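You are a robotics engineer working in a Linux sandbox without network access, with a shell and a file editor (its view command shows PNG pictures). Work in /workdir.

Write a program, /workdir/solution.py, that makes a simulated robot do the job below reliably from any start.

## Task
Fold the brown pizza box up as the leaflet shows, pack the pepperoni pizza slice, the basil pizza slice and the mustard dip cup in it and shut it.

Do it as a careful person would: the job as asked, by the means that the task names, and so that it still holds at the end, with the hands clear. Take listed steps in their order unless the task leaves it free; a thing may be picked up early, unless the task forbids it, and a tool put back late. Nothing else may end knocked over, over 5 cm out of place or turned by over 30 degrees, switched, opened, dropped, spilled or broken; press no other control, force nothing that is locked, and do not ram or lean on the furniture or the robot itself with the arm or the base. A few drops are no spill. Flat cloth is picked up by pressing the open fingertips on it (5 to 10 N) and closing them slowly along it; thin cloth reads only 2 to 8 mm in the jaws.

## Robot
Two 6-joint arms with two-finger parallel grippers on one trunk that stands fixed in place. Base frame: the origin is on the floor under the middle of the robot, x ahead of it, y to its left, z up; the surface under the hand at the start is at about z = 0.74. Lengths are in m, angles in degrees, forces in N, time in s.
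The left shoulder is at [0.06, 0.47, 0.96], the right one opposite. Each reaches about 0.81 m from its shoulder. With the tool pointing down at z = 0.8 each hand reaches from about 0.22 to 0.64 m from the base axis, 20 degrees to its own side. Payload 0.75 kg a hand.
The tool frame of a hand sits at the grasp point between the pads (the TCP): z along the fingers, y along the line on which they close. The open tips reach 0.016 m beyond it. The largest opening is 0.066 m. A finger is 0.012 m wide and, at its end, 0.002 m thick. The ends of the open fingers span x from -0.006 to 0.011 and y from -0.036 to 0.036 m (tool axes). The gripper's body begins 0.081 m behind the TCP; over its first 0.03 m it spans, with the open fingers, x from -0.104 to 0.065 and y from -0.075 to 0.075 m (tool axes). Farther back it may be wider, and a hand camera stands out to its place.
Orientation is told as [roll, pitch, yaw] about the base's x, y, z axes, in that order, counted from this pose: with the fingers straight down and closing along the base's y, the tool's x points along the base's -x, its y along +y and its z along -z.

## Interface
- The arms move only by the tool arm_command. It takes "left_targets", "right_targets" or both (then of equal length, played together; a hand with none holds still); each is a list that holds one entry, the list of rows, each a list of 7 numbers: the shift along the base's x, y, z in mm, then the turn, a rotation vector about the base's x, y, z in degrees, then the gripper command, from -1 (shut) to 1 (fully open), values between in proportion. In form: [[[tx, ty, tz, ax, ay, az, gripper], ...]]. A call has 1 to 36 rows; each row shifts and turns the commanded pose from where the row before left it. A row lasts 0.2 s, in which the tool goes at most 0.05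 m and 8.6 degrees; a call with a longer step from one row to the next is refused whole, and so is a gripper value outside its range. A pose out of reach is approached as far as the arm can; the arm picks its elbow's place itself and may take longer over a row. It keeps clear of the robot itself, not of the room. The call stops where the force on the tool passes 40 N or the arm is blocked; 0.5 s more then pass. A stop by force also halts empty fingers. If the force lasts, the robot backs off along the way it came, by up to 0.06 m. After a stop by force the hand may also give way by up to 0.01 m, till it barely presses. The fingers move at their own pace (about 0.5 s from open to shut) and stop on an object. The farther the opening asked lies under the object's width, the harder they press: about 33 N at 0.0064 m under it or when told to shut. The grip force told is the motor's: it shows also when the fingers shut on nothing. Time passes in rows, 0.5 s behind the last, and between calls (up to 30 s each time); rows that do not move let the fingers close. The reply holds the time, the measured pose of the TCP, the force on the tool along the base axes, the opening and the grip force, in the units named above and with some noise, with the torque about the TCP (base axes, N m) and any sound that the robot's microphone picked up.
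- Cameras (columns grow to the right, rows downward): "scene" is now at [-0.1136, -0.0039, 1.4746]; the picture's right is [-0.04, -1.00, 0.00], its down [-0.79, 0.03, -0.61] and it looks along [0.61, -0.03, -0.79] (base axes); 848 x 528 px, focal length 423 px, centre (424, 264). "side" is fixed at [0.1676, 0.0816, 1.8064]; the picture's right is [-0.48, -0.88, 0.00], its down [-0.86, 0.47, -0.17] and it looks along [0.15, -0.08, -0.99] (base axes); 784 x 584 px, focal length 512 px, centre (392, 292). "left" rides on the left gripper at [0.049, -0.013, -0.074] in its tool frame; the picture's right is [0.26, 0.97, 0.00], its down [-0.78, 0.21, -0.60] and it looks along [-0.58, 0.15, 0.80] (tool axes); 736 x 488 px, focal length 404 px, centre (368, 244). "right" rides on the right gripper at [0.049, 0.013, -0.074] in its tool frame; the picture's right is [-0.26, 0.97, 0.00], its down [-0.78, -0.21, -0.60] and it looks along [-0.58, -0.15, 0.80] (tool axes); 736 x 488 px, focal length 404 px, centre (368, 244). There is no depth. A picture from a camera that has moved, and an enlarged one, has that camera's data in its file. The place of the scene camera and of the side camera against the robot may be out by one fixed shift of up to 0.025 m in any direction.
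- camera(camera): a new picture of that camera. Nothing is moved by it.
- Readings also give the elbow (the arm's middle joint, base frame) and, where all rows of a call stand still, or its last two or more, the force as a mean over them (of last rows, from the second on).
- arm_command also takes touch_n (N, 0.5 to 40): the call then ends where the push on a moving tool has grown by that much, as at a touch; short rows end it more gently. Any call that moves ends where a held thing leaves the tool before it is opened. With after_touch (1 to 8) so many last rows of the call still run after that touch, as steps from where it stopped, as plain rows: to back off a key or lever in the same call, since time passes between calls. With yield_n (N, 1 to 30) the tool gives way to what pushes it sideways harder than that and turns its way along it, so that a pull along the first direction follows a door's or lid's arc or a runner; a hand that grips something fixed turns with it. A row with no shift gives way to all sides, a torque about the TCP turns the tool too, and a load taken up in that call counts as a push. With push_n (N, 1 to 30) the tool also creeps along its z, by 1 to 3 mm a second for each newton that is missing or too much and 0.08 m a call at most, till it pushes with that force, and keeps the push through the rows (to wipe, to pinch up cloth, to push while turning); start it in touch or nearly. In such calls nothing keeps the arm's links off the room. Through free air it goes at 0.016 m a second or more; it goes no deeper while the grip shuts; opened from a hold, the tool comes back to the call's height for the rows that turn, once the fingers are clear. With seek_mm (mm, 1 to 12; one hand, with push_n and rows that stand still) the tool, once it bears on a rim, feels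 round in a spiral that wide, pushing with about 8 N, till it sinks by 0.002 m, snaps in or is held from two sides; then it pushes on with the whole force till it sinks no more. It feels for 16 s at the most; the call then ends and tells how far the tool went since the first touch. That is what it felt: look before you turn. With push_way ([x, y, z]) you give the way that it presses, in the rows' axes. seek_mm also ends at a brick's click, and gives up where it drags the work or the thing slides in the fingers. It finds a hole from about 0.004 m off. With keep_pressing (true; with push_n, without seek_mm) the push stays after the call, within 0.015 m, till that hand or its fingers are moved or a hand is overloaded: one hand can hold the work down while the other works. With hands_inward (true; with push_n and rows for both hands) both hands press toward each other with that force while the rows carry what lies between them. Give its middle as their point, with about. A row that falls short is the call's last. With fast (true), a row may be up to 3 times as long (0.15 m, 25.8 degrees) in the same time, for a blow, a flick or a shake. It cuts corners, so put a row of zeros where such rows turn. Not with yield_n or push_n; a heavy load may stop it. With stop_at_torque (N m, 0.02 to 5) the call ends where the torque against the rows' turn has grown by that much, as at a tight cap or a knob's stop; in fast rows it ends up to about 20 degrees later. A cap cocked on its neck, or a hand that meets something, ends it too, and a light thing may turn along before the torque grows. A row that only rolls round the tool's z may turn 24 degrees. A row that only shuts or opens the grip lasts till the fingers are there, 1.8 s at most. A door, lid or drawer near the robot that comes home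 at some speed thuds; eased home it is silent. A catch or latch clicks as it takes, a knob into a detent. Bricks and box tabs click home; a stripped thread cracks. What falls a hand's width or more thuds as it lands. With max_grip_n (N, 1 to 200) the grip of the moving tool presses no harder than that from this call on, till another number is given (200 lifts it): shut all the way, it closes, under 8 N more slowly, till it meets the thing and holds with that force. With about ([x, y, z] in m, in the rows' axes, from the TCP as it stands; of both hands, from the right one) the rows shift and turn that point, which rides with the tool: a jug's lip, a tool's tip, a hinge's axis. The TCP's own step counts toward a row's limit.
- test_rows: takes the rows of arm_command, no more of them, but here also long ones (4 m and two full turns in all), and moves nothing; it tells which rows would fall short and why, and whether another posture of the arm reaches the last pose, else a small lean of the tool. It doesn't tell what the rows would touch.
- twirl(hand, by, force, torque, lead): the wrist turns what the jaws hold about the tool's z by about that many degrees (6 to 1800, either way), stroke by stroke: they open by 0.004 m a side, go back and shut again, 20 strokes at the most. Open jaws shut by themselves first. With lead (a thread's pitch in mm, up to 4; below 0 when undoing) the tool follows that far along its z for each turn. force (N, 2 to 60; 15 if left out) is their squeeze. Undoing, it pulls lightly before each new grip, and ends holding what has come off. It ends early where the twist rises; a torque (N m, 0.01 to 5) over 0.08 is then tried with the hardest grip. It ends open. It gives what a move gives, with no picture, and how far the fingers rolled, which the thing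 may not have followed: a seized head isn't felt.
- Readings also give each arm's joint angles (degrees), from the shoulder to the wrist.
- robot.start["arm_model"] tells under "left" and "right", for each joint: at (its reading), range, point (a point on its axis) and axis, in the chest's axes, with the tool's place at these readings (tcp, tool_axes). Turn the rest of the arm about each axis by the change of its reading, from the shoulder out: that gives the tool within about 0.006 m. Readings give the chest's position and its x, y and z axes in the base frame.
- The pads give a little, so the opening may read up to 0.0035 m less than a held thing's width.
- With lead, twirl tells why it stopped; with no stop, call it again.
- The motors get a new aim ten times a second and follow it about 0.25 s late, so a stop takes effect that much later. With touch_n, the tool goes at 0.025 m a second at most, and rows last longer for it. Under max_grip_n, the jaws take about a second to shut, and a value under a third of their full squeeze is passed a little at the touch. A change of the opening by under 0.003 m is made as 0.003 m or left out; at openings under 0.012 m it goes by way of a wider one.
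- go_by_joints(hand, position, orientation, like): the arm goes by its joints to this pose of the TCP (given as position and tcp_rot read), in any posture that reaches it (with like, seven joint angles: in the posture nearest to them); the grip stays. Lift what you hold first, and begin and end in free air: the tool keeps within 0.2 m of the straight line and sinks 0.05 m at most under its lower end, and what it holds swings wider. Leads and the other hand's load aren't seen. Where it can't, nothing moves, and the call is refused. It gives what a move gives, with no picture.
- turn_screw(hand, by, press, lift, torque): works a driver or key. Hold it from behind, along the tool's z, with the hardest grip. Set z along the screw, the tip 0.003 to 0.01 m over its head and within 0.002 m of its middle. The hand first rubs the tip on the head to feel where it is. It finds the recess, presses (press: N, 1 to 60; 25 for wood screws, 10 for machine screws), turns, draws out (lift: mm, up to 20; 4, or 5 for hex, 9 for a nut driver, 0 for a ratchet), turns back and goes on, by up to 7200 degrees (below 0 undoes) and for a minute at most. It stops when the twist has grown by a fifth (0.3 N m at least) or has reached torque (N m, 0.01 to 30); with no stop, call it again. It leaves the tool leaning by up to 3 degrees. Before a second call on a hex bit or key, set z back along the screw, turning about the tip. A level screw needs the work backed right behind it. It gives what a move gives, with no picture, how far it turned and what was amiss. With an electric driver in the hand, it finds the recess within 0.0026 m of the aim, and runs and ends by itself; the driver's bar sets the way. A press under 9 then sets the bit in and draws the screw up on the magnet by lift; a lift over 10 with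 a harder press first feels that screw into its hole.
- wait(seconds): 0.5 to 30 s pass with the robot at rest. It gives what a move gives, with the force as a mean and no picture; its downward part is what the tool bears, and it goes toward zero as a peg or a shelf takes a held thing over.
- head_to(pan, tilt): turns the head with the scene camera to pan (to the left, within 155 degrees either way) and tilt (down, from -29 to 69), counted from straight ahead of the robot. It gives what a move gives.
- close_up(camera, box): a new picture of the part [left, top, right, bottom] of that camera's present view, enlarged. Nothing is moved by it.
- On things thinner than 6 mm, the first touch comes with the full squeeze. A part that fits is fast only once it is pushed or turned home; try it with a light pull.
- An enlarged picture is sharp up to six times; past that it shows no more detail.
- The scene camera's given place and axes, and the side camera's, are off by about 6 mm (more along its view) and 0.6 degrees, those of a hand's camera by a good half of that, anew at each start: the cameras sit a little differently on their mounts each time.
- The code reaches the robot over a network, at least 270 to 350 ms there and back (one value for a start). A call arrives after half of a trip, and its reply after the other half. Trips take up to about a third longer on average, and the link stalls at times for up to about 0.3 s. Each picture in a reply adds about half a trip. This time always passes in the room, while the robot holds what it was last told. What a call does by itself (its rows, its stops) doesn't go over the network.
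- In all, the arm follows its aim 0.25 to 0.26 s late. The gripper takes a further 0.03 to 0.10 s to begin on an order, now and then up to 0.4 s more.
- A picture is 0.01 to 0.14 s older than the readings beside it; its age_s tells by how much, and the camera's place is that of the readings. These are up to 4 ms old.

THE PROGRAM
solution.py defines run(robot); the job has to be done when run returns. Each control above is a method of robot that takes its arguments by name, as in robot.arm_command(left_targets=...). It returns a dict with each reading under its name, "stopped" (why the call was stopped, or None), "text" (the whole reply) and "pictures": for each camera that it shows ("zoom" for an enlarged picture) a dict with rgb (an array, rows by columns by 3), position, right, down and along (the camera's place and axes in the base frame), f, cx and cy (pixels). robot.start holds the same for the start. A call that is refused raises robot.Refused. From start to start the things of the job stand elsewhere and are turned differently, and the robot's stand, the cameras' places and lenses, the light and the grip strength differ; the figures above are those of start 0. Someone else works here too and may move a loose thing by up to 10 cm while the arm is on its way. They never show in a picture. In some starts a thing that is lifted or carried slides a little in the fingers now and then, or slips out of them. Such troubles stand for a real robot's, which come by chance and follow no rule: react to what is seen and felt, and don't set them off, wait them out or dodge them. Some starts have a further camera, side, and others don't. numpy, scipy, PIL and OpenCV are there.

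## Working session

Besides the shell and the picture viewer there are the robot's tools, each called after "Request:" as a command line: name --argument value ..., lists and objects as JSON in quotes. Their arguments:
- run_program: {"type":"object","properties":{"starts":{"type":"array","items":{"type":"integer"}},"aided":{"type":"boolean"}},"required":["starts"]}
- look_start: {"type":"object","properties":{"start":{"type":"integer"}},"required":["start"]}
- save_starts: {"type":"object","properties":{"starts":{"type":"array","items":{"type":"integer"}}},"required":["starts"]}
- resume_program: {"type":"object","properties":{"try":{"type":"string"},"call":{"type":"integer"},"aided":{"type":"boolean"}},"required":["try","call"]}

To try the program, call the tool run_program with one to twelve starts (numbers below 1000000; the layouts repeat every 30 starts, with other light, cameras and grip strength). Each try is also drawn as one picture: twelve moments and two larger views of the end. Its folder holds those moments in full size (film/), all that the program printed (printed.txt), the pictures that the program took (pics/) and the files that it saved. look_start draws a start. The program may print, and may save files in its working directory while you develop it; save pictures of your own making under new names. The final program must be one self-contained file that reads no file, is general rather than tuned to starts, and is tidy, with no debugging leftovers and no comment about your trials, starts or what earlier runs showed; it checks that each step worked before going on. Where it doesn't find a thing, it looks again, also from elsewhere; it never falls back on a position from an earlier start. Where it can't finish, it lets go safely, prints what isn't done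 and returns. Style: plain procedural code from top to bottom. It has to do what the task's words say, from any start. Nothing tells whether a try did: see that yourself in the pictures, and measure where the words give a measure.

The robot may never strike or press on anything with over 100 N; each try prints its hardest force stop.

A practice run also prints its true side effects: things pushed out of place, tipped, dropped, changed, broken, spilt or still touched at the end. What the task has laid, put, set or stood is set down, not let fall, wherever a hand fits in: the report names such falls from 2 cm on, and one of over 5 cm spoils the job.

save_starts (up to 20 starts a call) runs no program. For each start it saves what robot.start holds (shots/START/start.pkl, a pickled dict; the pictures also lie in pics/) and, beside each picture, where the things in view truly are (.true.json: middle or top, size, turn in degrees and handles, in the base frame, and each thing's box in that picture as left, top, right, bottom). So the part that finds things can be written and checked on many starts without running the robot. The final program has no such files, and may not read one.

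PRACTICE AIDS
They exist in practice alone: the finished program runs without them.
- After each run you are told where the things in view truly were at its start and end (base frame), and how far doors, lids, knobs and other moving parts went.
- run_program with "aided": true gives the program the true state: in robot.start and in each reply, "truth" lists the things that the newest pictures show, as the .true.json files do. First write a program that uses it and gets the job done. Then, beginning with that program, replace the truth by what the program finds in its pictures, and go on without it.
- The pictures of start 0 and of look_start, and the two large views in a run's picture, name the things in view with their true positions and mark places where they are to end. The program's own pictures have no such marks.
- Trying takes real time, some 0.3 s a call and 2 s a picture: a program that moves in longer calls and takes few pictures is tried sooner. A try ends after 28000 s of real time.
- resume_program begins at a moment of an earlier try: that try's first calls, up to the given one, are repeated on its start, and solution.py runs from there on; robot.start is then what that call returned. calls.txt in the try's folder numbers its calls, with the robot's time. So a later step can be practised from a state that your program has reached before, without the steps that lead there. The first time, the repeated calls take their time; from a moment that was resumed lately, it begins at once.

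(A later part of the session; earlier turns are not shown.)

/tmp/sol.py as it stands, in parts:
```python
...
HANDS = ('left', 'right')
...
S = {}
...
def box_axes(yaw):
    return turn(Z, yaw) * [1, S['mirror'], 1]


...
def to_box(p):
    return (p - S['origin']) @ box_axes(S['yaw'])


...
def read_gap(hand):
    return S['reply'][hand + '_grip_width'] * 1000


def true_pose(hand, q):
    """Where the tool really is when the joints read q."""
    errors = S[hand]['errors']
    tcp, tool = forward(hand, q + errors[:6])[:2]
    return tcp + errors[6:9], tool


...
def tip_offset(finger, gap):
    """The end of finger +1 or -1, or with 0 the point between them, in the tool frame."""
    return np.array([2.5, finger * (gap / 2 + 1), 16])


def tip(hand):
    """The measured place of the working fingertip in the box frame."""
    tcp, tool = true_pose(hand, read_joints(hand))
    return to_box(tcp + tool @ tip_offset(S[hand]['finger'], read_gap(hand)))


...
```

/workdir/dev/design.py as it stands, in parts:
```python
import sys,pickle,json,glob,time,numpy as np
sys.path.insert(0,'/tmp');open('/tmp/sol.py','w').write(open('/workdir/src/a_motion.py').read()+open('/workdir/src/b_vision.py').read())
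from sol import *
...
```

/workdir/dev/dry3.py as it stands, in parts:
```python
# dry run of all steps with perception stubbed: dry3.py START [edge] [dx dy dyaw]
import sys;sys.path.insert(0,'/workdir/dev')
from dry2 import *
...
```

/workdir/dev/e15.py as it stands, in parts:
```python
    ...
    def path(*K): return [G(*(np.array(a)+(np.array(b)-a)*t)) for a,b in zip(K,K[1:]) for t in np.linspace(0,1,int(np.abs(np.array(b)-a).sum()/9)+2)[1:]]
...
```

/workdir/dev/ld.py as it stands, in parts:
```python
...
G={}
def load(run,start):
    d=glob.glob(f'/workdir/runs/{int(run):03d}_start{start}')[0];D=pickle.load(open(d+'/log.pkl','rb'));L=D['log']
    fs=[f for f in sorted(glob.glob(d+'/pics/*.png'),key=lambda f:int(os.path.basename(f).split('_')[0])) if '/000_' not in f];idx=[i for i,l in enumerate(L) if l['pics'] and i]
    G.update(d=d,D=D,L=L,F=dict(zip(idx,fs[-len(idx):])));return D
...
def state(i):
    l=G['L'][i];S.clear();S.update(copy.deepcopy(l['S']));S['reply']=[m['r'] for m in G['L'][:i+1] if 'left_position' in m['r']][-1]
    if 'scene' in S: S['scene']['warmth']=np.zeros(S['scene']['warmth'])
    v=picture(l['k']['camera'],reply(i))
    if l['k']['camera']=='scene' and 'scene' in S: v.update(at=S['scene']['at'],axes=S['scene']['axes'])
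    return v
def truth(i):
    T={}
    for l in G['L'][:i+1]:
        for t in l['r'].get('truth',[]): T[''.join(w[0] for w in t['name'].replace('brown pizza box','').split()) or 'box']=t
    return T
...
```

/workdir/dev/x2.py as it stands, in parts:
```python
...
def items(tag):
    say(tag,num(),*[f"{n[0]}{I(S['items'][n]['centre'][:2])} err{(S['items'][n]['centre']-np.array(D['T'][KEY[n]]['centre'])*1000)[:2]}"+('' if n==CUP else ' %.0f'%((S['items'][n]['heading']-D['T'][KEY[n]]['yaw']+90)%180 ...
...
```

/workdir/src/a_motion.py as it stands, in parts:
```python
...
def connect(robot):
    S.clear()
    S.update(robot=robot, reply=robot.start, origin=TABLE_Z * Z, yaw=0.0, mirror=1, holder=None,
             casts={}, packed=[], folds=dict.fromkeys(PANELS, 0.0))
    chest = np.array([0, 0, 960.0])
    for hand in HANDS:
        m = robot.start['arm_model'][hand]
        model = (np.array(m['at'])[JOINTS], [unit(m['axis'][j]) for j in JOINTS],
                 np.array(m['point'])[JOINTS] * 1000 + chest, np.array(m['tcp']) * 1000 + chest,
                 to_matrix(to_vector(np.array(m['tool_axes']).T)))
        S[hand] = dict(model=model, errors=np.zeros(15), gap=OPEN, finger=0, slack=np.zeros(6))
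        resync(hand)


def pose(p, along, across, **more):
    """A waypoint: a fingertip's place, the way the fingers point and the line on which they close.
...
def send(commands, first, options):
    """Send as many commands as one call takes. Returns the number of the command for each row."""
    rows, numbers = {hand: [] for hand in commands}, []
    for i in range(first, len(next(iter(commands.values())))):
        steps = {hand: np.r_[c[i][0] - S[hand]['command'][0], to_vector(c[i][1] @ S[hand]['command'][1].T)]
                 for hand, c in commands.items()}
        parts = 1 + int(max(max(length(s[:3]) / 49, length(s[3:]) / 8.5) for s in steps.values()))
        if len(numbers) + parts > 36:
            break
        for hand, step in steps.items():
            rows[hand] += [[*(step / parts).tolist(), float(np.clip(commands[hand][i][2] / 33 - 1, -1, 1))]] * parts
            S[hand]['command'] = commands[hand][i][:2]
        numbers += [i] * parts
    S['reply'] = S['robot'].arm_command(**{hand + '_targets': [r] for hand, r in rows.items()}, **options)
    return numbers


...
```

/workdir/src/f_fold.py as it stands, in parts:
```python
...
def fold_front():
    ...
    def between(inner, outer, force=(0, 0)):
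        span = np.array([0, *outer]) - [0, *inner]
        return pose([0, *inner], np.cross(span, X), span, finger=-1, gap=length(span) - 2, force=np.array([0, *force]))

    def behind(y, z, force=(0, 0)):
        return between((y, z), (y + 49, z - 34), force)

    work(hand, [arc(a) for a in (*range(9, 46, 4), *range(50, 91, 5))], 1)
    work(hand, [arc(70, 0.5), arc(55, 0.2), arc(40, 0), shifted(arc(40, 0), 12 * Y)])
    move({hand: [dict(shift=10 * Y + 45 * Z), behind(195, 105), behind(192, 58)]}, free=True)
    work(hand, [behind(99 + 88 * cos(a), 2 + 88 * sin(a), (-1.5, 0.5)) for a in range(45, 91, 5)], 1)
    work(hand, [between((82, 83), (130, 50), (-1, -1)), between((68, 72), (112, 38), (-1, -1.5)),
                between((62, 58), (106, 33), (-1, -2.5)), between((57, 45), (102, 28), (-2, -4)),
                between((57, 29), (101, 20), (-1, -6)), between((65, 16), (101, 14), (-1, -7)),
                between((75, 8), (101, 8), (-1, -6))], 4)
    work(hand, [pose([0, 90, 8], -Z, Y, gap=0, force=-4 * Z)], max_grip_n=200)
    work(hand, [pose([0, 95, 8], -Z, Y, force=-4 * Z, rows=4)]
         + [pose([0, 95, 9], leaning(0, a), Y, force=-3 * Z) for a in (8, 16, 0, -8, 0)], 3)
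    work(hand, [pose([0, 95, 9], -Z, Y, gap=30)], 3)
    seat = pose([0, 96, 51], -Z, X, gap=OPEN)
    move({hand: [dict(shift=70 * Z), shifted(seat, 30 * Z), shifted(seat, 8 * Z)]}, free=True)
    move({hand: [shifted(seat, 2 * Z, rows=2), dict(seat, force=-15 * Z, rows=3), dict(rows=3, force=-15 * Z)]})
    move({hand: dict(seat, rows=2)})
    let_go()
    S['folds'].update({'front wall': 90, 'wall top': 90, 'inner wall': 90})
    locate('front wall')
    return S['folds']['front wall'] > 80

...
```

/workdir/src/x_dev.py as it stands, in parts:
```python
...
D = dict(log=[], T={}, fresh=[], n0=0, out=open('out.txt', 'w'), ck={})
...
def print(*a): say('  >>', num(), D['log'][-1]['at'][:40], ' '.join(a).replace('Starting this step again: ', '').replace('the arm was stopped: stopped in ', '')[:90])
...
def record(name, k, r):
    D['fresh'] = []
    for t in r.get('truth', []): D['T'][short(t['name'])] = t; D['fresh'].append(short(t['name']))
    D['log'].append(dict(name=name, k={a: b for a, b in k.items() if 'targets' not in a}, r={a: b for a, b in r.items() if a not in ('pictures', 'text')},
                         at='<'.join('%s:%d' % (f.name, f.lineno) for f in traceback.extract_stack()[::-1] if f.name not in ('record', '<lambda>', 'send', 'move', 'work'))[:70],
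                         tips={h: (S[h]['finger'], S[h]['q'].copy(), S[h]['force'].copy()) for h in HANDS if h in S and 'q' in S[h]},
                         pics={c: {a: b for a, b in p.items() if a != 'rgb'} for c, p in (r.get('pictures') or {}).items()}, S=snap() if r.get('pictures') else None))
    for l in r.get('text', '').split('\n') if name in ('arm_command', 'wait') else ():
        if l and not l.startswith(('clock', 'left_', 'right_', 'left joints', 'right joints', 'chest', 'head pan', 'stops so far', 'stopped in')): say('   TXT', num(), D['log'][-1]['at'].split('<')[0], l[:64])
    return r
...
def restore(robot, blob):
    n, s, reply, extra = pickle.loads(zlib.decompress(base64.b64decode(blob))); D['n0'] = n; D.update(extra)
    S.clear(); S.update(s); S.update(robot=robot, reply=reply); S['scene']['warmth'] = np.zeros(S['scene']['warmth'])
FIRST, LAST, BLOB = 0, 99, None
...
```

```bash
cd /workdir; mkdir -p keep; cat src/[a-w]_*.py > keep/v1.py; cat > dev/tr.py <<'E'
# tr.py RUN START i0 i1 [keys]: trace of calls with tips and true angles
import sys;sys.path.insert(0,'/workdir/dev')
from ld import *
run,n,a,b=map(int,sys.argv[1:5]);D=load(run,n);L=G['L'];n0=D['n0'];keys=sys.argv[5].split(',') if len(sys.argv)>5 else []
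I=lambda v:'('+' '.join('%.0f'%x for x in v)+')'
for i in range(a-n0,min(b-n0+1,len(L))):
    l=L[i];j=min([k for k in G['F'] if k>i] or [max(G['F'])]) if i in G['F'] else max([k for k in G['F'] if k<i] or [min(G['F'])]);jj=min([k for k in G['F'] if k>j] or [j]) if i not in G['F'] else j
    S.clear();S.update(copy.deepcopy(L[jj]['S']));o=[]
    if 'left_position' in l['r']:
        S['reply']=l['r']
        for h in HANDS:
            f,q,F=l['tips'][h];S[h]['finger']=f;t=tip(h)
            if t[2]<235 or abs(t[1])<350:
                p,A=true_pose(h,q);o.append(f"{h[0]}{I(t)} lag{I(t-to_box(p+A@tip_offset(f,read_gap(h))))} F{I(np.array(l['r'][h+'_ft_force'])@box_axes(S['yaw']))} g{read_gap(h):.0f}")
    T={''.join(w[0] for w in t['name'].replace('brown pizza box','').split()) or 'box':t for t in l['r'].get('truth',[])}
    print(i+n0,l['at'].split('<')[0 if l['name'] in('arm_command','wait') else 2][:20],os.path.basename(G['F'].get(i,''))[:3],*o,*['%s=%.0f'%(k,T[k]['now']) for k in keys if k in T])
E
python3 dev/tr.py 56 3 278 301 fw,wt,iw; python3 dev/tr.py 56 0 238 253 fw,wt,iw; ls runs/056_start0/film
```

```text
278 locate:851 322 fw=0 wt=8 iw=-1
279 engage:989  l(2 -30 4) lag(2 0 -1) F(-0 -1 16) g66 r(1 205 11) lag(1 -1 2) F(2 -0 1) g66 fw=0 wt=8 iw=-1
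280 engage:990  l(2 -30 4) lag(2 0 -1) F(1 0 15) g66 r(-0 205 -0) lag(-0 -1 0) F(-0 1 18) g66 fw=0 wt=8 iw=-1
281 engage:992  l(2 -30 4) lag(2 0 -1) F(0 -6 17) g66 r(-0 198 0) lag(-0 -2 0) F(-4 10 8) g66 fw=-0 wt=8 iw=-1
282 prise:1007  l(2 -30 4) lag(2 0 -1) F(0 -5 17) g66 r(-0 176 51) lag(-0 -8 0) F(3 4 -2) g66 fw=17 wt=27 iw=12
283 prise:1008  l(2 -30 4) lag(2 0 -1) F(1 -1 17) g66 r(-2 204 39) lag(-2 -2 -1) F(4 -3 -2) g66 fw=2 wt=10 iw=0
284 locate:851 329 fw=2 wt=10 iw=0
285 engage:989  l(2 -30 4) lag(2 0 -1) F(-0 0 17) g66 r(-2 202 8) lag(-2 -1 -1) F(1 -0 2) g66 fw=2 wt=10 iw=0
286 engage:990  l(2 -30 4) lag(2 0 -1) F(1 0 14) g66 r(2 201 -0) lag(2 -2 1) F(-4 2 11) g66 fw=2 wt=10 iw=0
287 engage:992  l(2 -30 4) lag(2 0 -1) F(-1 -4 17) g66 r(2 197 -0) lag(2 -1 -0) F(-1 3 6) g66 fw=2 wt=10 iw=0
288 fold_front:1104  l(2 -30 4) lag(2 0 -1) F(-2 -4 17) g66 r(1 98 88) lag(1 -3 1) F(-3 5 2) g30 fw=79 wt=22 iw=7
289 fold_front:1105  l(2 -30 4) lag(2 0 -1) F(-1 -2 18) g66 r(0 187 53) lag(1 0 -1) F(3 -3 -2) g66 fw=37 wt=12 iw=1
290 fold_front:1106  l(2 -30 4) lag(2 0 -1) F(-1 -1 18) g66 r(1 194 58) lag(1 1 -0) F(0 1 0) g57 fw=37 wt=12 iw=1
291 fold_front:1107  l(2 -30 4) lag(2 0 -1) F(-1 -3 19) g66 r(1 97 89) lag(1 -2 -0) F(-2 4 2) g57 fw=83 wt=17 iw=4
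292 fold_front:1108  l(2 -30 4) lag(2 1 -1) F(-1 -3 18) g66 r(-1 75 5) lag(-1 -0 -3) F(-2 3 4) g24 fw=89 wt=59 iw=101
293 fold_front:1112  l(2 -30 4) lag(2 0 -1) F(-2 -4 19) g66 r(-1 95 3) lag(-1 5 -5) F(2 -2 -0) g8 fw=90 wt=61 iw=118
294 fold_front:1113  l(0 -28 4) lag(0 3 -1) F(1 1 16) g66 r(-3 97 4) lag(-3 2 -5) F(3 -3 -3) g8 fw=90 wt=60 iw=120
295 fold_front:1115  l(0 -28 4) lag(0 3 -1) F(0 0 17) g66 r(-3 93 7) lag(-3 -2 -2) F(3 -6 -4) g31 fw=89 wt=50 iw=109
296 fold_front:1117  l(-0 -28 4) lag(-0 3 -1) F(1 1 17) g66 r(0 96 59) lag(0 -0 0) F(0 1 2) g66 fw=48 wt=36 iw=79
297 fold_front:1118  l(-0 -27 4) lag(0 3 -1) F(1 3 15) g66 r(-1 94 52) lag(-1 -2 1) F(3 -3 25) g65 fw=49 wt=36 iw=87
298 fold_front:1119  l(-0 -27 4) lag(0 3 -1) F(-0 0 18) g66 r(-1 94 52) lag(-1 -2 1) F(-0 -0 11) g66 fw=49 wt=36 iw=87
299 let_go:906  l(-0 -28 4) lag(-0 3 -1) F(1 -0 16) g66 fw=49 wt=33 iw=69
300 let_go:906  fw=49 wt=33 iw=69
301 locate:851 347 fw=49 wt=33 iw=69
238 prise:1008  l(0 207 39) lag(0 -1 -1) F(3 -2 -2) g66 r(2 -29 5) lag(3 1 -0) F(-2 -3 19) g66 fw=2 wt=8 iw=-0
239 locate:851 281 fw=2 wt=8 iw=-0
240 engage:989  l(-0 202 9) lag(-0 -1 0) F(1 -0 2) g66 r(2 -28 5) lag(3 1 -0) F(-2 -2 19) g66 fw=2 wt=8 iw=-0
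241 engage:990  l(-0 204 -0) lag(-0 1 1) F(-2 1 15) g66 r(2 -28 5) lag(3 1 -0) F(-0 -1 16) g66 fw=2 wt=8 iw=-0
242 engage:992  l(0 200 0) lag(0 2 0) F(-6 8 9) g66 r(2 -28 5) lag(3 2 -0) F(-1 -3 18) g66 fw=2 wt=8 iw=-0
243 fold_front:1104  l(0 99 88) lag(0 -2 1) F(-3 4 1) g32 r(2 -28 5) lag(3 2 -0) F(-1 -2 17) g66 fw=80 wt=19 iw=7
244 fold_front:1105  l(0 186 51) lag(1 -0 -2) F(3 -2 -2) g66 r(2 -28 5) lag(3 2 -0) F(-2 -1 17) g66 fw=38 wt=10 iw=1
245 fold_front:1106  l(-3 194 56) lag(-3 2 -1) F(1 0 2) g57 r(2 -28 5) lag(3 2 -0) F(-2 -2 18) g66 fw=38 wt=10 iw=1
246 fold_front:1107  l(4 97 91) lag(4 -2 1) F(-2 4 1) g56 r(2 -28 5) lag(3 2 -0) F(-1 -0 18) g66 fw=85 wt=14 iw=4
247 fold_front:1108  l(4 75 9) lag(4 0 1) F(-4 4 12) g24 r(2 -28 5) lag(3 2 -0) F(0 -0 16) g66 fw=89 wt=96 iw=63
248 fold_front:1112  l(4 90 9) lag(4 0 1) F(2 -2 4) g19 r(2 -28 5) lag(3 2 -0) F(-1 -2 20) g66 fw=89 wt=83 iw=83
249 fold_front:1113  l(3 97 7) lag(3 2 -2) F(5 -4 -2) g8 r(1 -27 5) lag(2 3 -0) F(1 0 18) g66 fw=90 wt=79 iw=101
250 fold_front:1115  l(2 96 7) lag(2 1 -2) F(1 -2 -2) g30 r(1 -27 5) lag(2 3 -0) F(1 1 18) g66 fw=90 wt=79 iw=100
251 fold_front:1117  l(3 96 59) lag(3 0 -0) F(-0 -0 0) g63 r(1 -27 5) lag(2 3 -0) F(-0 0 18) g66 fw=90 wt=79 iw=100
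252 fold_front:1118  l(1 96 51) lag(1 0 -0) F(2 -1 20) g66 r(1 -27 4) lag(2 3 -0) F(1 2 18) g66 fw=89 wt=86 iw=93
253 fold_front:1119  l(1 96 51) lag(1 0 -0) F(1 -1 9) g66 r(1 -27 4) lag(2 3 -0) F(-0 0 18) g66 fw=89 wt=86 iw=93
00_0s.png
01_36s.png
02_72s.png
03_111s.png
04_161s.png
05_231s.png
06_301s.png
07_421s.png
08_587s.png
09_726s.png
10_852s.png
11_966s.png
```

View /workdir/runs/056_start0/film.png

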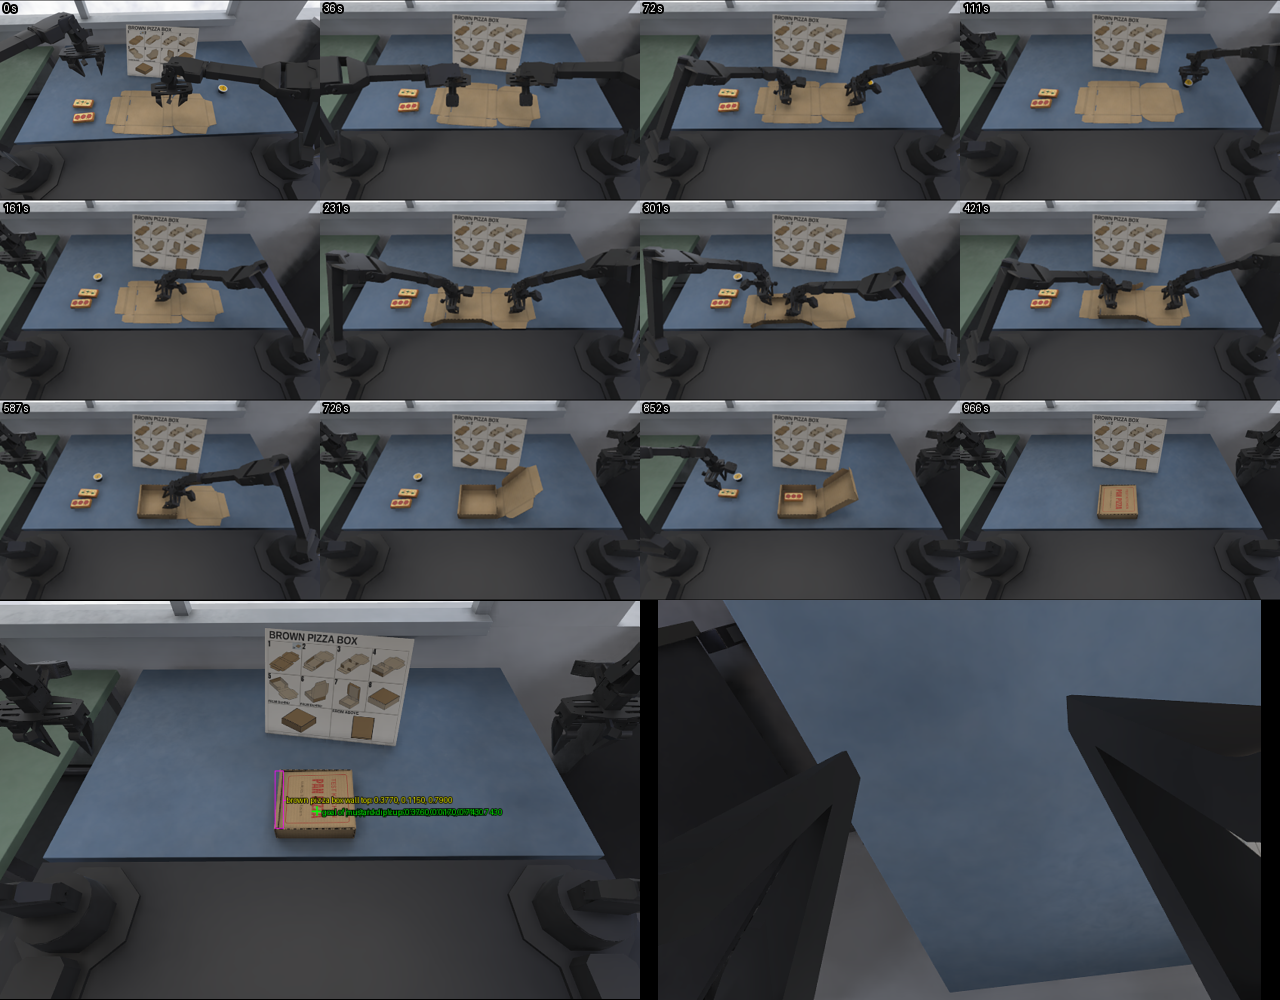

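```bash
cd /workdir; python3 - <<'E'
import pickle
L=pickle.load(open('runs/056_start0/log.pkl','rb'))['log'];print([k for k in L[249]['r'] if not k.startswith(('left','right'))],{k:v for k,v in L[249]['r'].items() if 'hear' in k or 'sound' in k})
s=open('src/f_fold.py').read()
a=s.index("    work(hand, [between((82, 83)");b=s.index("    seat = pose(")
s=s[:a]+'''    S['clicks'] = 0
    work(hand, [between((82, 83), (130, 50), (-1, -1)), between((70, 70), (112, 38), (-1, -2)),
                between((66, 57), (106, 33), (-1, -3.5)), between((66, 44), (102, 28), (-1, -5)),
                between((70, 33), (101, 26), (0, -6)), between((78, 26), (101, 25), (2, -6))], 4)
    for push in (8, 12, 16, 20):
        high, low = pose([0, 95.5, 28], -Z, Y), pose([0, 95.5, 12], -Z, Y, force=-push * Z)
        work(hand, [dict(high, gap=0, force=-4 * Z), low, low], 4, max_grip_n=200)
        if S['clicks'] >= 2:
            break
        work(hand, [dict(low, gap=15, force=0 * Z), high], 3)
    work(hand, [pose([0, 95.5, 12], -Z, Y, gap=30)], 3)
'''+s[b:]
open('src/f_fold.py','w').write(s)
s=open('src/a_motion.py').read()
s=s.replace("    return numbers\n","    S['clicks'] += S['reply']['text'].count('click')\n    return numbers\n").replace("packed=[], ","packed=[], clicks=0, ")
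open('src/a_motion.py','w').write(s)
s=open('src/x_dev.py').read()
s=s.replace("S.clear(); S.update(s);","S.clear(); S['clicks'] = 0; S.update(s);")
open('src/x_dev.py','w').write(s)
E
cat > dev/split.py <<'E'
TRIES=1
_work=work
def work(hand,ws,rows=2,**k):
    if rows==4 and len(ws)>2:
        for w in ws: _work(hand,[w],rows,**k)
    else: _work(hand,ws,rows,**k)
E
./mkr 56 3 8 8 dev/split.py
```

```text
['stopped', 'clock', 'chest position', 'chest axes', 'head pan, tilt', 'heard', 'truth'] {'heard': 'click, click'}
try 056_start3 call 261
```

```bash
cd /workdir && ls && wc -l src/*.py && cat mk mkr o && cat dev/split.py
```

```text
dev
keep
mk
mkr
o
pics
runs
shots
solution.py
src
start0
  302 src/a_motion.py
  178 src/b_vision.py
  134 src/c_setup.py
  204 src/d_items.py
  155 src/e_box.py
  253 src/f_fold.py
   75 src/g_pack.py
   46 src/h_run.py
   53 src/x_dev.py
 1400 total
#!/bin/bash
cd /workdir; cat src/[a-w]_*.py src/x_dev.py "$@" > solution.py
#!/usr/bin/env python3
# mkr RUN START STEP [LAST] [extra.py]: build a solution that resumes at a step
import sys,glob,pickle,zlib,base64,subprocess
run,start,step=map(int,sys.argv[1:4]);last=int(sys.argv[4]) if len(sys.argv)>4 else 99
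d=glob.glob(f'/workdir/runs/{run:03d}_start{start}*')[0];ck=pickle.load(open(d+'/log.pkl','rb'))['ck'][step]
open('/tmp/res.py','w').write(f"FIRST,LAST,BLOB={step},{last},{base64.b64encode(zlib.compress(pickle.dumps(ck)))!r}\n")
subprocess.run(['/workdir/mk','/tmp/res.py',*sys.argv[5:]]);print('try',d.split('/')[-1],'call',ck[0])
#!/bin/bash
n=${1:-$(ls -d /workdir/runs/*/ | tail -1 | xargs basename | cut -c1-3)}
for d in /workdir/runs/${n}_${2:+start$2}*/; do echo "== $(basename $d)"; cat $d/out.txt; done
TRIES=1
_work=work
def work(hand,ws,rows=2,**k):
    if rows==4 and len(ws)>2:
        for w in ws: _work(hand,[w],rows,**k)
    else: _work(hand,ws,rows,**k)
```

```bash
cd /workdir && cat src/a_motion.py
```

```text
"""Fold a pizza box from its flat blank, pack two slices and a dip cup in it, and shut it.

Lengths are in mm, angles in degrees, forces in N. Hand poses are given in the box frame: its
origin is on the table under the middle of the box's floor, X points away from the robot, Y towards
the front wall and Z up. Where the lid lies to the robot's left this frame is a mirrored one, and
the two hands swap their roles.
"""
import cv2
import numpy as np
from scipy.ndimage import map_coordinates
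from scipy.optimize import least_squares
from scipy.spatial.transform import Rotation

X, Y, Z = np.eye(3)
TABLE_Z = 740.0
HANDS = ('left', 'right')
SIGN = {'left': 1, 'right': -1}
JOINTS = [0, 1, 3, 4, 5, 6]
JOINT_FRICTION = np.array([0.08, 0.75, 0.48, 0.18, 0.27, 0.19])
JOINT_STIFFNESS = np.array([1100, 4200, 3800, 1000, 1400, 200])
OPEN = 66

S = {}


# ---------------------------------------------------------------- geometry

def sin(a):
    return np.sin(np.radians(a))


def cos(a):
    return np.cos(np.radians(a))


def angle(y, x):
    return np.degrees(np.arctan2(y, x))


def length(v):
    return np.linalg.norm(v)


def unit(v):
    return np.asarray(v, float) / length(v)


def turn(axis, a):
    k = np.array([[0, -axis[2], axis[1]], [axis[2], 0, -axis[0]], [-axis[1], axis[0], 0]])
    return np.eye(3) + sin(a) * k + (1 - cos(a)) * k @ k


def to_vector(rotation):
    return Rotation.from_matrix(rotation).as_rotvec(degrees=True)


def to_matrix(vector):
    return Rotation.from_rotvec(vector, degrees=True).as_matrix()


def swung(start, towards, a):
    """The direction that lies a degrees from start towards a direction square to it."""
    return start * cos(a) + towards * sin(a)


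def box_axes(yaw):
    return turn(Z, yaw) * [1, S['mirror'], 1]


def to_world(p):
    return S['origin'] + p @ box_axes(S['yaw']).T


def to_box(p):
    return (p - S['origin']) @ box_axes(S['yaw'])


# ---------------------------------------------------------------- arm model

def forward(hand, q):
    """TCP, tool axes, joint points and joint axes at the joint angles q."""
    zero, axes, points, tcp, tool = S[hand]['model']
    rotation, shift, places, ways = np.eye(3), np.zeros(3), [], []
    for axis, point, a in zip(axes, points, q - zero):
        places.append(rotation @ point + shift)
        ways.append(rotation @ axis)
        step = turn(axis, a)
        shift = shift + rotation @ (point - step @ point)
        rotation = rotation @ step
    return rotation @ tcp + shift, rotation @ tool, np.array(places), np.array(ways)


def inverse(hand, position, axes, q):
    """The joint angles near q for a tool pose, and by how much they miss it."""
    q = np.array(q, float)
    for _ in range(30):
        tcp, tool, places, ways = forward(hand, q)
        error = np.r_[position - tcp, 3 * to_vector(axes @ tool.T)]
        if np.abs(error).max() < 0.02:
            break
        jacobian = np.r_[np.radians(np.cross(ways, tcp - places).T), 3 * ways.T]
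        step = np.linalg.solve(jacobian.T @ jacobian + 0.02 * np.eye(6), jacobian.T @ error)
        q += step / max(1, np.abs(step).max() / 15)
    return q, np.abs(error).max()


def sag(hand, q):
    """How far each soft joint gives under the arm's own weight."""
    tcp, _, places, ways = forward(hand, q)
    links = np.array([places[2] - places[1], places[4] - places[2], tcp - places[4]])
    give = np.array([[0, 0, 0], [4.12, 0.39, 1.31], [0, 1.54, 0.51], [0, 0, 4.3], [0, 0, 0.86], [0, 0, 0]])
    return (np.cross(give @ links / 1000, -Z) * ways).sum(1)


def read_pose(hand):
    reply = S['reply']
    axes = Rotation.from_euler('xyz', reply[hand + '_tcp_rot'], degrees=True).as_matrix()
    return np.array(reply[hand + '_position']) * 1000, axes * [-1, 1, -1]


def read_joints(hand):
    return inverse(hand, *read_pose(hand), np.array(S['reply'][hand + '_joint angles'])[JOINTS])[0]


def read_gap(hand):
    return S['reply'][hand + '_grip_width'] * 1000


def true_pose(hand, q):
    """Where the tool really is when the joints read q."""
    errors = S[hand]['errors']
    tcp, tool = forward(hand, q + errors[:6])[:2]
    return tcp + errors[6:9], tool


def true_joints(hand, position, axes, q):
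    errors = S[hand]['errors']
    q, miss = inverse(hand, position - errors[6:9], axes, q + errors[:6])
    return q - errors[:6], miss


def tip_offset(finger, gap):
    """The end of finger +1 or -1, or with 0 the point between them, in the tool frame."""
    return np.array([2.5, finger * (gap / 2 + 1), 16])


def tip(hand):
    """The measured place of the working fingertip in the box frame."""
    tcp, tool = true_pose(hand, read_joints(hand))
    return to_box(tcp + tool @ tip_offset(S[hand]['finger'], read_gap(hand)))


# ---------------------------------------------------------------- motion

def command_pose(hand):
    """The command at which the soft arm comes to its planned joints and presses with its planned force."""
    arm = S[hand]
    tcp, tool, places, ways = forward(hand, arm['q'])
    load = np.cross(ways, tcp + tool @ tip_offset(arm['finger'], arm['gap']) - places) @ arm['force']
    return forward(hand, arm['q'] - sag(hand, arm['q']) + arm['slack'] + load / JOINT_STIFFNESS)[:2]


def resync(hand):
    """Plan on from where an unloaded hand has really got to."""
    S[hand].update(q=read_joints(hand), force=np.zeros(3))
    S[hand]['command'] = command_pose(hand)


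def connect(robot):
    S.clear()
    S.update(robot=robot, reply=robot.start, origin=TABLE_Z * Z, yaw=0.0, mirror=1, holder=None,
             casts={}, packed=[], clicks=0, folds=dict.fromkeys(PANELS, 0.0))
    chest = np.array([0, 0, 960.0])
    for hand in HANDS:
        m = robot.start['arm_model'][hand]
        model = (np.array(m['at'])[JOINTS], [unit(m['axis'][j]) for j in JOINTS],
                 np.array(m['point'])[JOINTS] * 1000 + chest, np.array(m['tcp']) * 1000 + chest,
                 to_matrix(to_vector(np.array(m['tool_axes']).T)))
        S[hand] = dict(model=model, errors=np.zeros(15), gap=OPEN, finger=0, slack=np.zeros(6))
        resync(hand)


def pose(p, along, across, **more):
    """A waypoint: a fingertip's place, the way the fingers point and the line on which they close.

    More keys: finger (the one meant; 0 for their middle), gap, force (what the tip presses with),
    rows (the least number of rows) and pace (mm a row). A waypoint without a place may have shift.
    """
    z = unit(along)
    y = unit(across - z * (z @ across))
    return dict(p=np.array(p, float), axes=np.c_[np.cross(y, z), y, z], **more)


def base_pose(p, along, across, **more):
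    """Like pose, but with the place and the directions given in the base frame."""
    axes = box_axes(S['yaw'])
    return pose(to_box(np.array(p, float)), along @ axes, across @ axes * S['mirror'], **more)


def leaning(x, y):
    """The fingers' direction when the hand's body leans by these angles towards X and Y."""
    return unit([-sin(x) / cos(x), -sin(y) / cos(y), -1])


def placed(waypoint, p, **more):
    return dict(waypoint, p=np.array(p, float), **more)


def shifted(waypoint, shift, **more):
    return dict(waypoint, p=waypoint['p'] + shift, **more)


def aim(hand, waypoint):
    """A waypoint's tip, tool axes and finger in the base frame, and the joint angles for it."""
    place = to_world(waypoint['p'])
    axes = box_axes(S['yaw']) @ waypoint['axes'] * [1, S['mirror'], 1]
    finger = waypoint.get('finger', 0) * S['mirror']
    tcp = place - axes @ tip_offset(finger, waypoint.get('gap', S[hand]['gap']))
    bearing = angle(470 - SIGN[hand] * tcp[1], tcp[0] - 60)
    q, miss = true_joints(hand, tcp, axes, np.array([bearing, 25, 85, 0, 70, bearing]))
    q[5] = (q[5] + 180) % 360 - 180
    return place, axes, finger, q, miss


def plan(hand, waypoints, pace, spin):
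    """The commands and jaw gaps, one for each row, that take a hand through the waypoints."""
    arm, commands = S[hand], []
    for waypoint in waypoints:
        q0, gap0, force0 = arm['q'], arm['gap'], arm['force']
        gap = waypoint.get('gap', gap0)
        force = box_axes(S['yaw']) @ waypoint.get('force', np.zeros(3))
        tcp, axes0 = true_pose(hand, q0)
        if 'p' in waypoint:
            end, axes, arm['finger'], q1, _ = aim(hand, waypoint)
        else:
            shift = box_axes(S['yaw']) @ waypoint.get('shift', np.zeros(3))
            end, axes, q1 = tcp + axes0 @ tip_offset(arm['finger'], gap) + shift, axes0, q0
        start = tcp + axes0 @ tip_offset(arm['finger'], gap0)
        twist, wrist = to_vector(axes @ axes0.T), np.abs(q1 - q0)[3:].max()
        by_joints = wrist > 40
        count = max(waypoint.get('rows', 1), length(end - start) / waypoint.get('pace', pace),
                    max(length(twist), by_joints * wrist) / spin)
        for t in np.linspace(0, 1, int(np.ceil(count)) + 1)[1:]:
            tool = to_matrix(twist * t) @ axes0
            if by_joints and t < 1:
                tool = true_pose(hand, q0 + (q1 - q0) * t)[1]
            arm['gap'], arm['force'] = gap0 + (gap - gap0) * t, force0 + (force - force0) * t
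            tcp = start + (end - start) * t - tool @ tip_offset(arm['finger'], arm['gap'])
            q = true_joints(hand, tcp, tool, arm['q'])[0]
            arm['slack'] = np.clip(arm['slack'] + 20 * (q - arm['q']), -JOINT_FRICTION, JOINT_FRICTION)
            arm['q'] = q
            commands.append((*command_pose(hand), arm['gap']))
    return commands


def send(commands, first, options):
    """Send as many commands as one call takes. Returns the number of the command for each row."""
    rows, numbers = {hand: [] for hand in commands}, []
    for i in range(first, len(next(iter(commands.values())))):
        steps = {hand: np.r_[c[i][0] - S[hand]['command'][0], to_vector(c[i][1] @ S[hand]['command'][1].T)]
                 for hand, c in commands.items()}
        parts = 1 + int(max(max(length(s[:3]) / 49, length(s[3:]) / 8.5) for s in steps.values()))
        if len(numbers) + parts > 36:
            break
        for hand, step in steps.items():
            rows[hand] += [[*(step / parts).tolist(), float(np.clip(commands[hand][i][2] / 33 - 1, -1, 1))]] * parts
            S[hand]['command'] = commands[hand][i][:2]
        numbers += [i] * parts
    S['reply'] = S['robot'].arm_command(**{hand + '_targets': [r] for hand, r in rows.items()}, **options)
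    S['clicks'] += S['reply']['text'].count('click')
    return numbers


def move(paths, free=False, pace=35, spin=7, **options):
    """Move hands through their waypoints together. With free, they end in free air."""
    commands = {hand: plan(hand, [path] if isinstance(path, dict) else path, pace, spin)
                for hand, path in paths.items()}
    count, done = max(map(len, commands.values())), 0
    commands = {hand: c + c[-1:] * (count - len(c)) for hand, c in commands.items()}
    while done < count:
        numbers = send(commands, done, options)
        done, stopped = numbers[-1] + 1, S['reply']['stopped']
        if not stopped:
            continue
        for hand in HANDS:
            if hand not in commands and S[hand]['force'].any():
                commands[hand] = [(*S[hand]['command'], S[hand]['gap'])] * count
            S[hand]['command'] = read_pose(hand)
        if 'left the tool' not in stopped:
            for hand in HANDS:
                S[hand].update(q=read_joints(hand), force=np.zeros(3), gap=read_gap(hand))
            raise RuntimeError('the arm was stopped: ' + stopped)
        done = numbers[int(stopped.split('row ')[1].split()[0].strip(':')) - 1]
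    if free:
        for hand in paths:
            resync(hand)


def pause(seconds):
    S['reply'] = S['robot'].wait(seconds=seconds)
```

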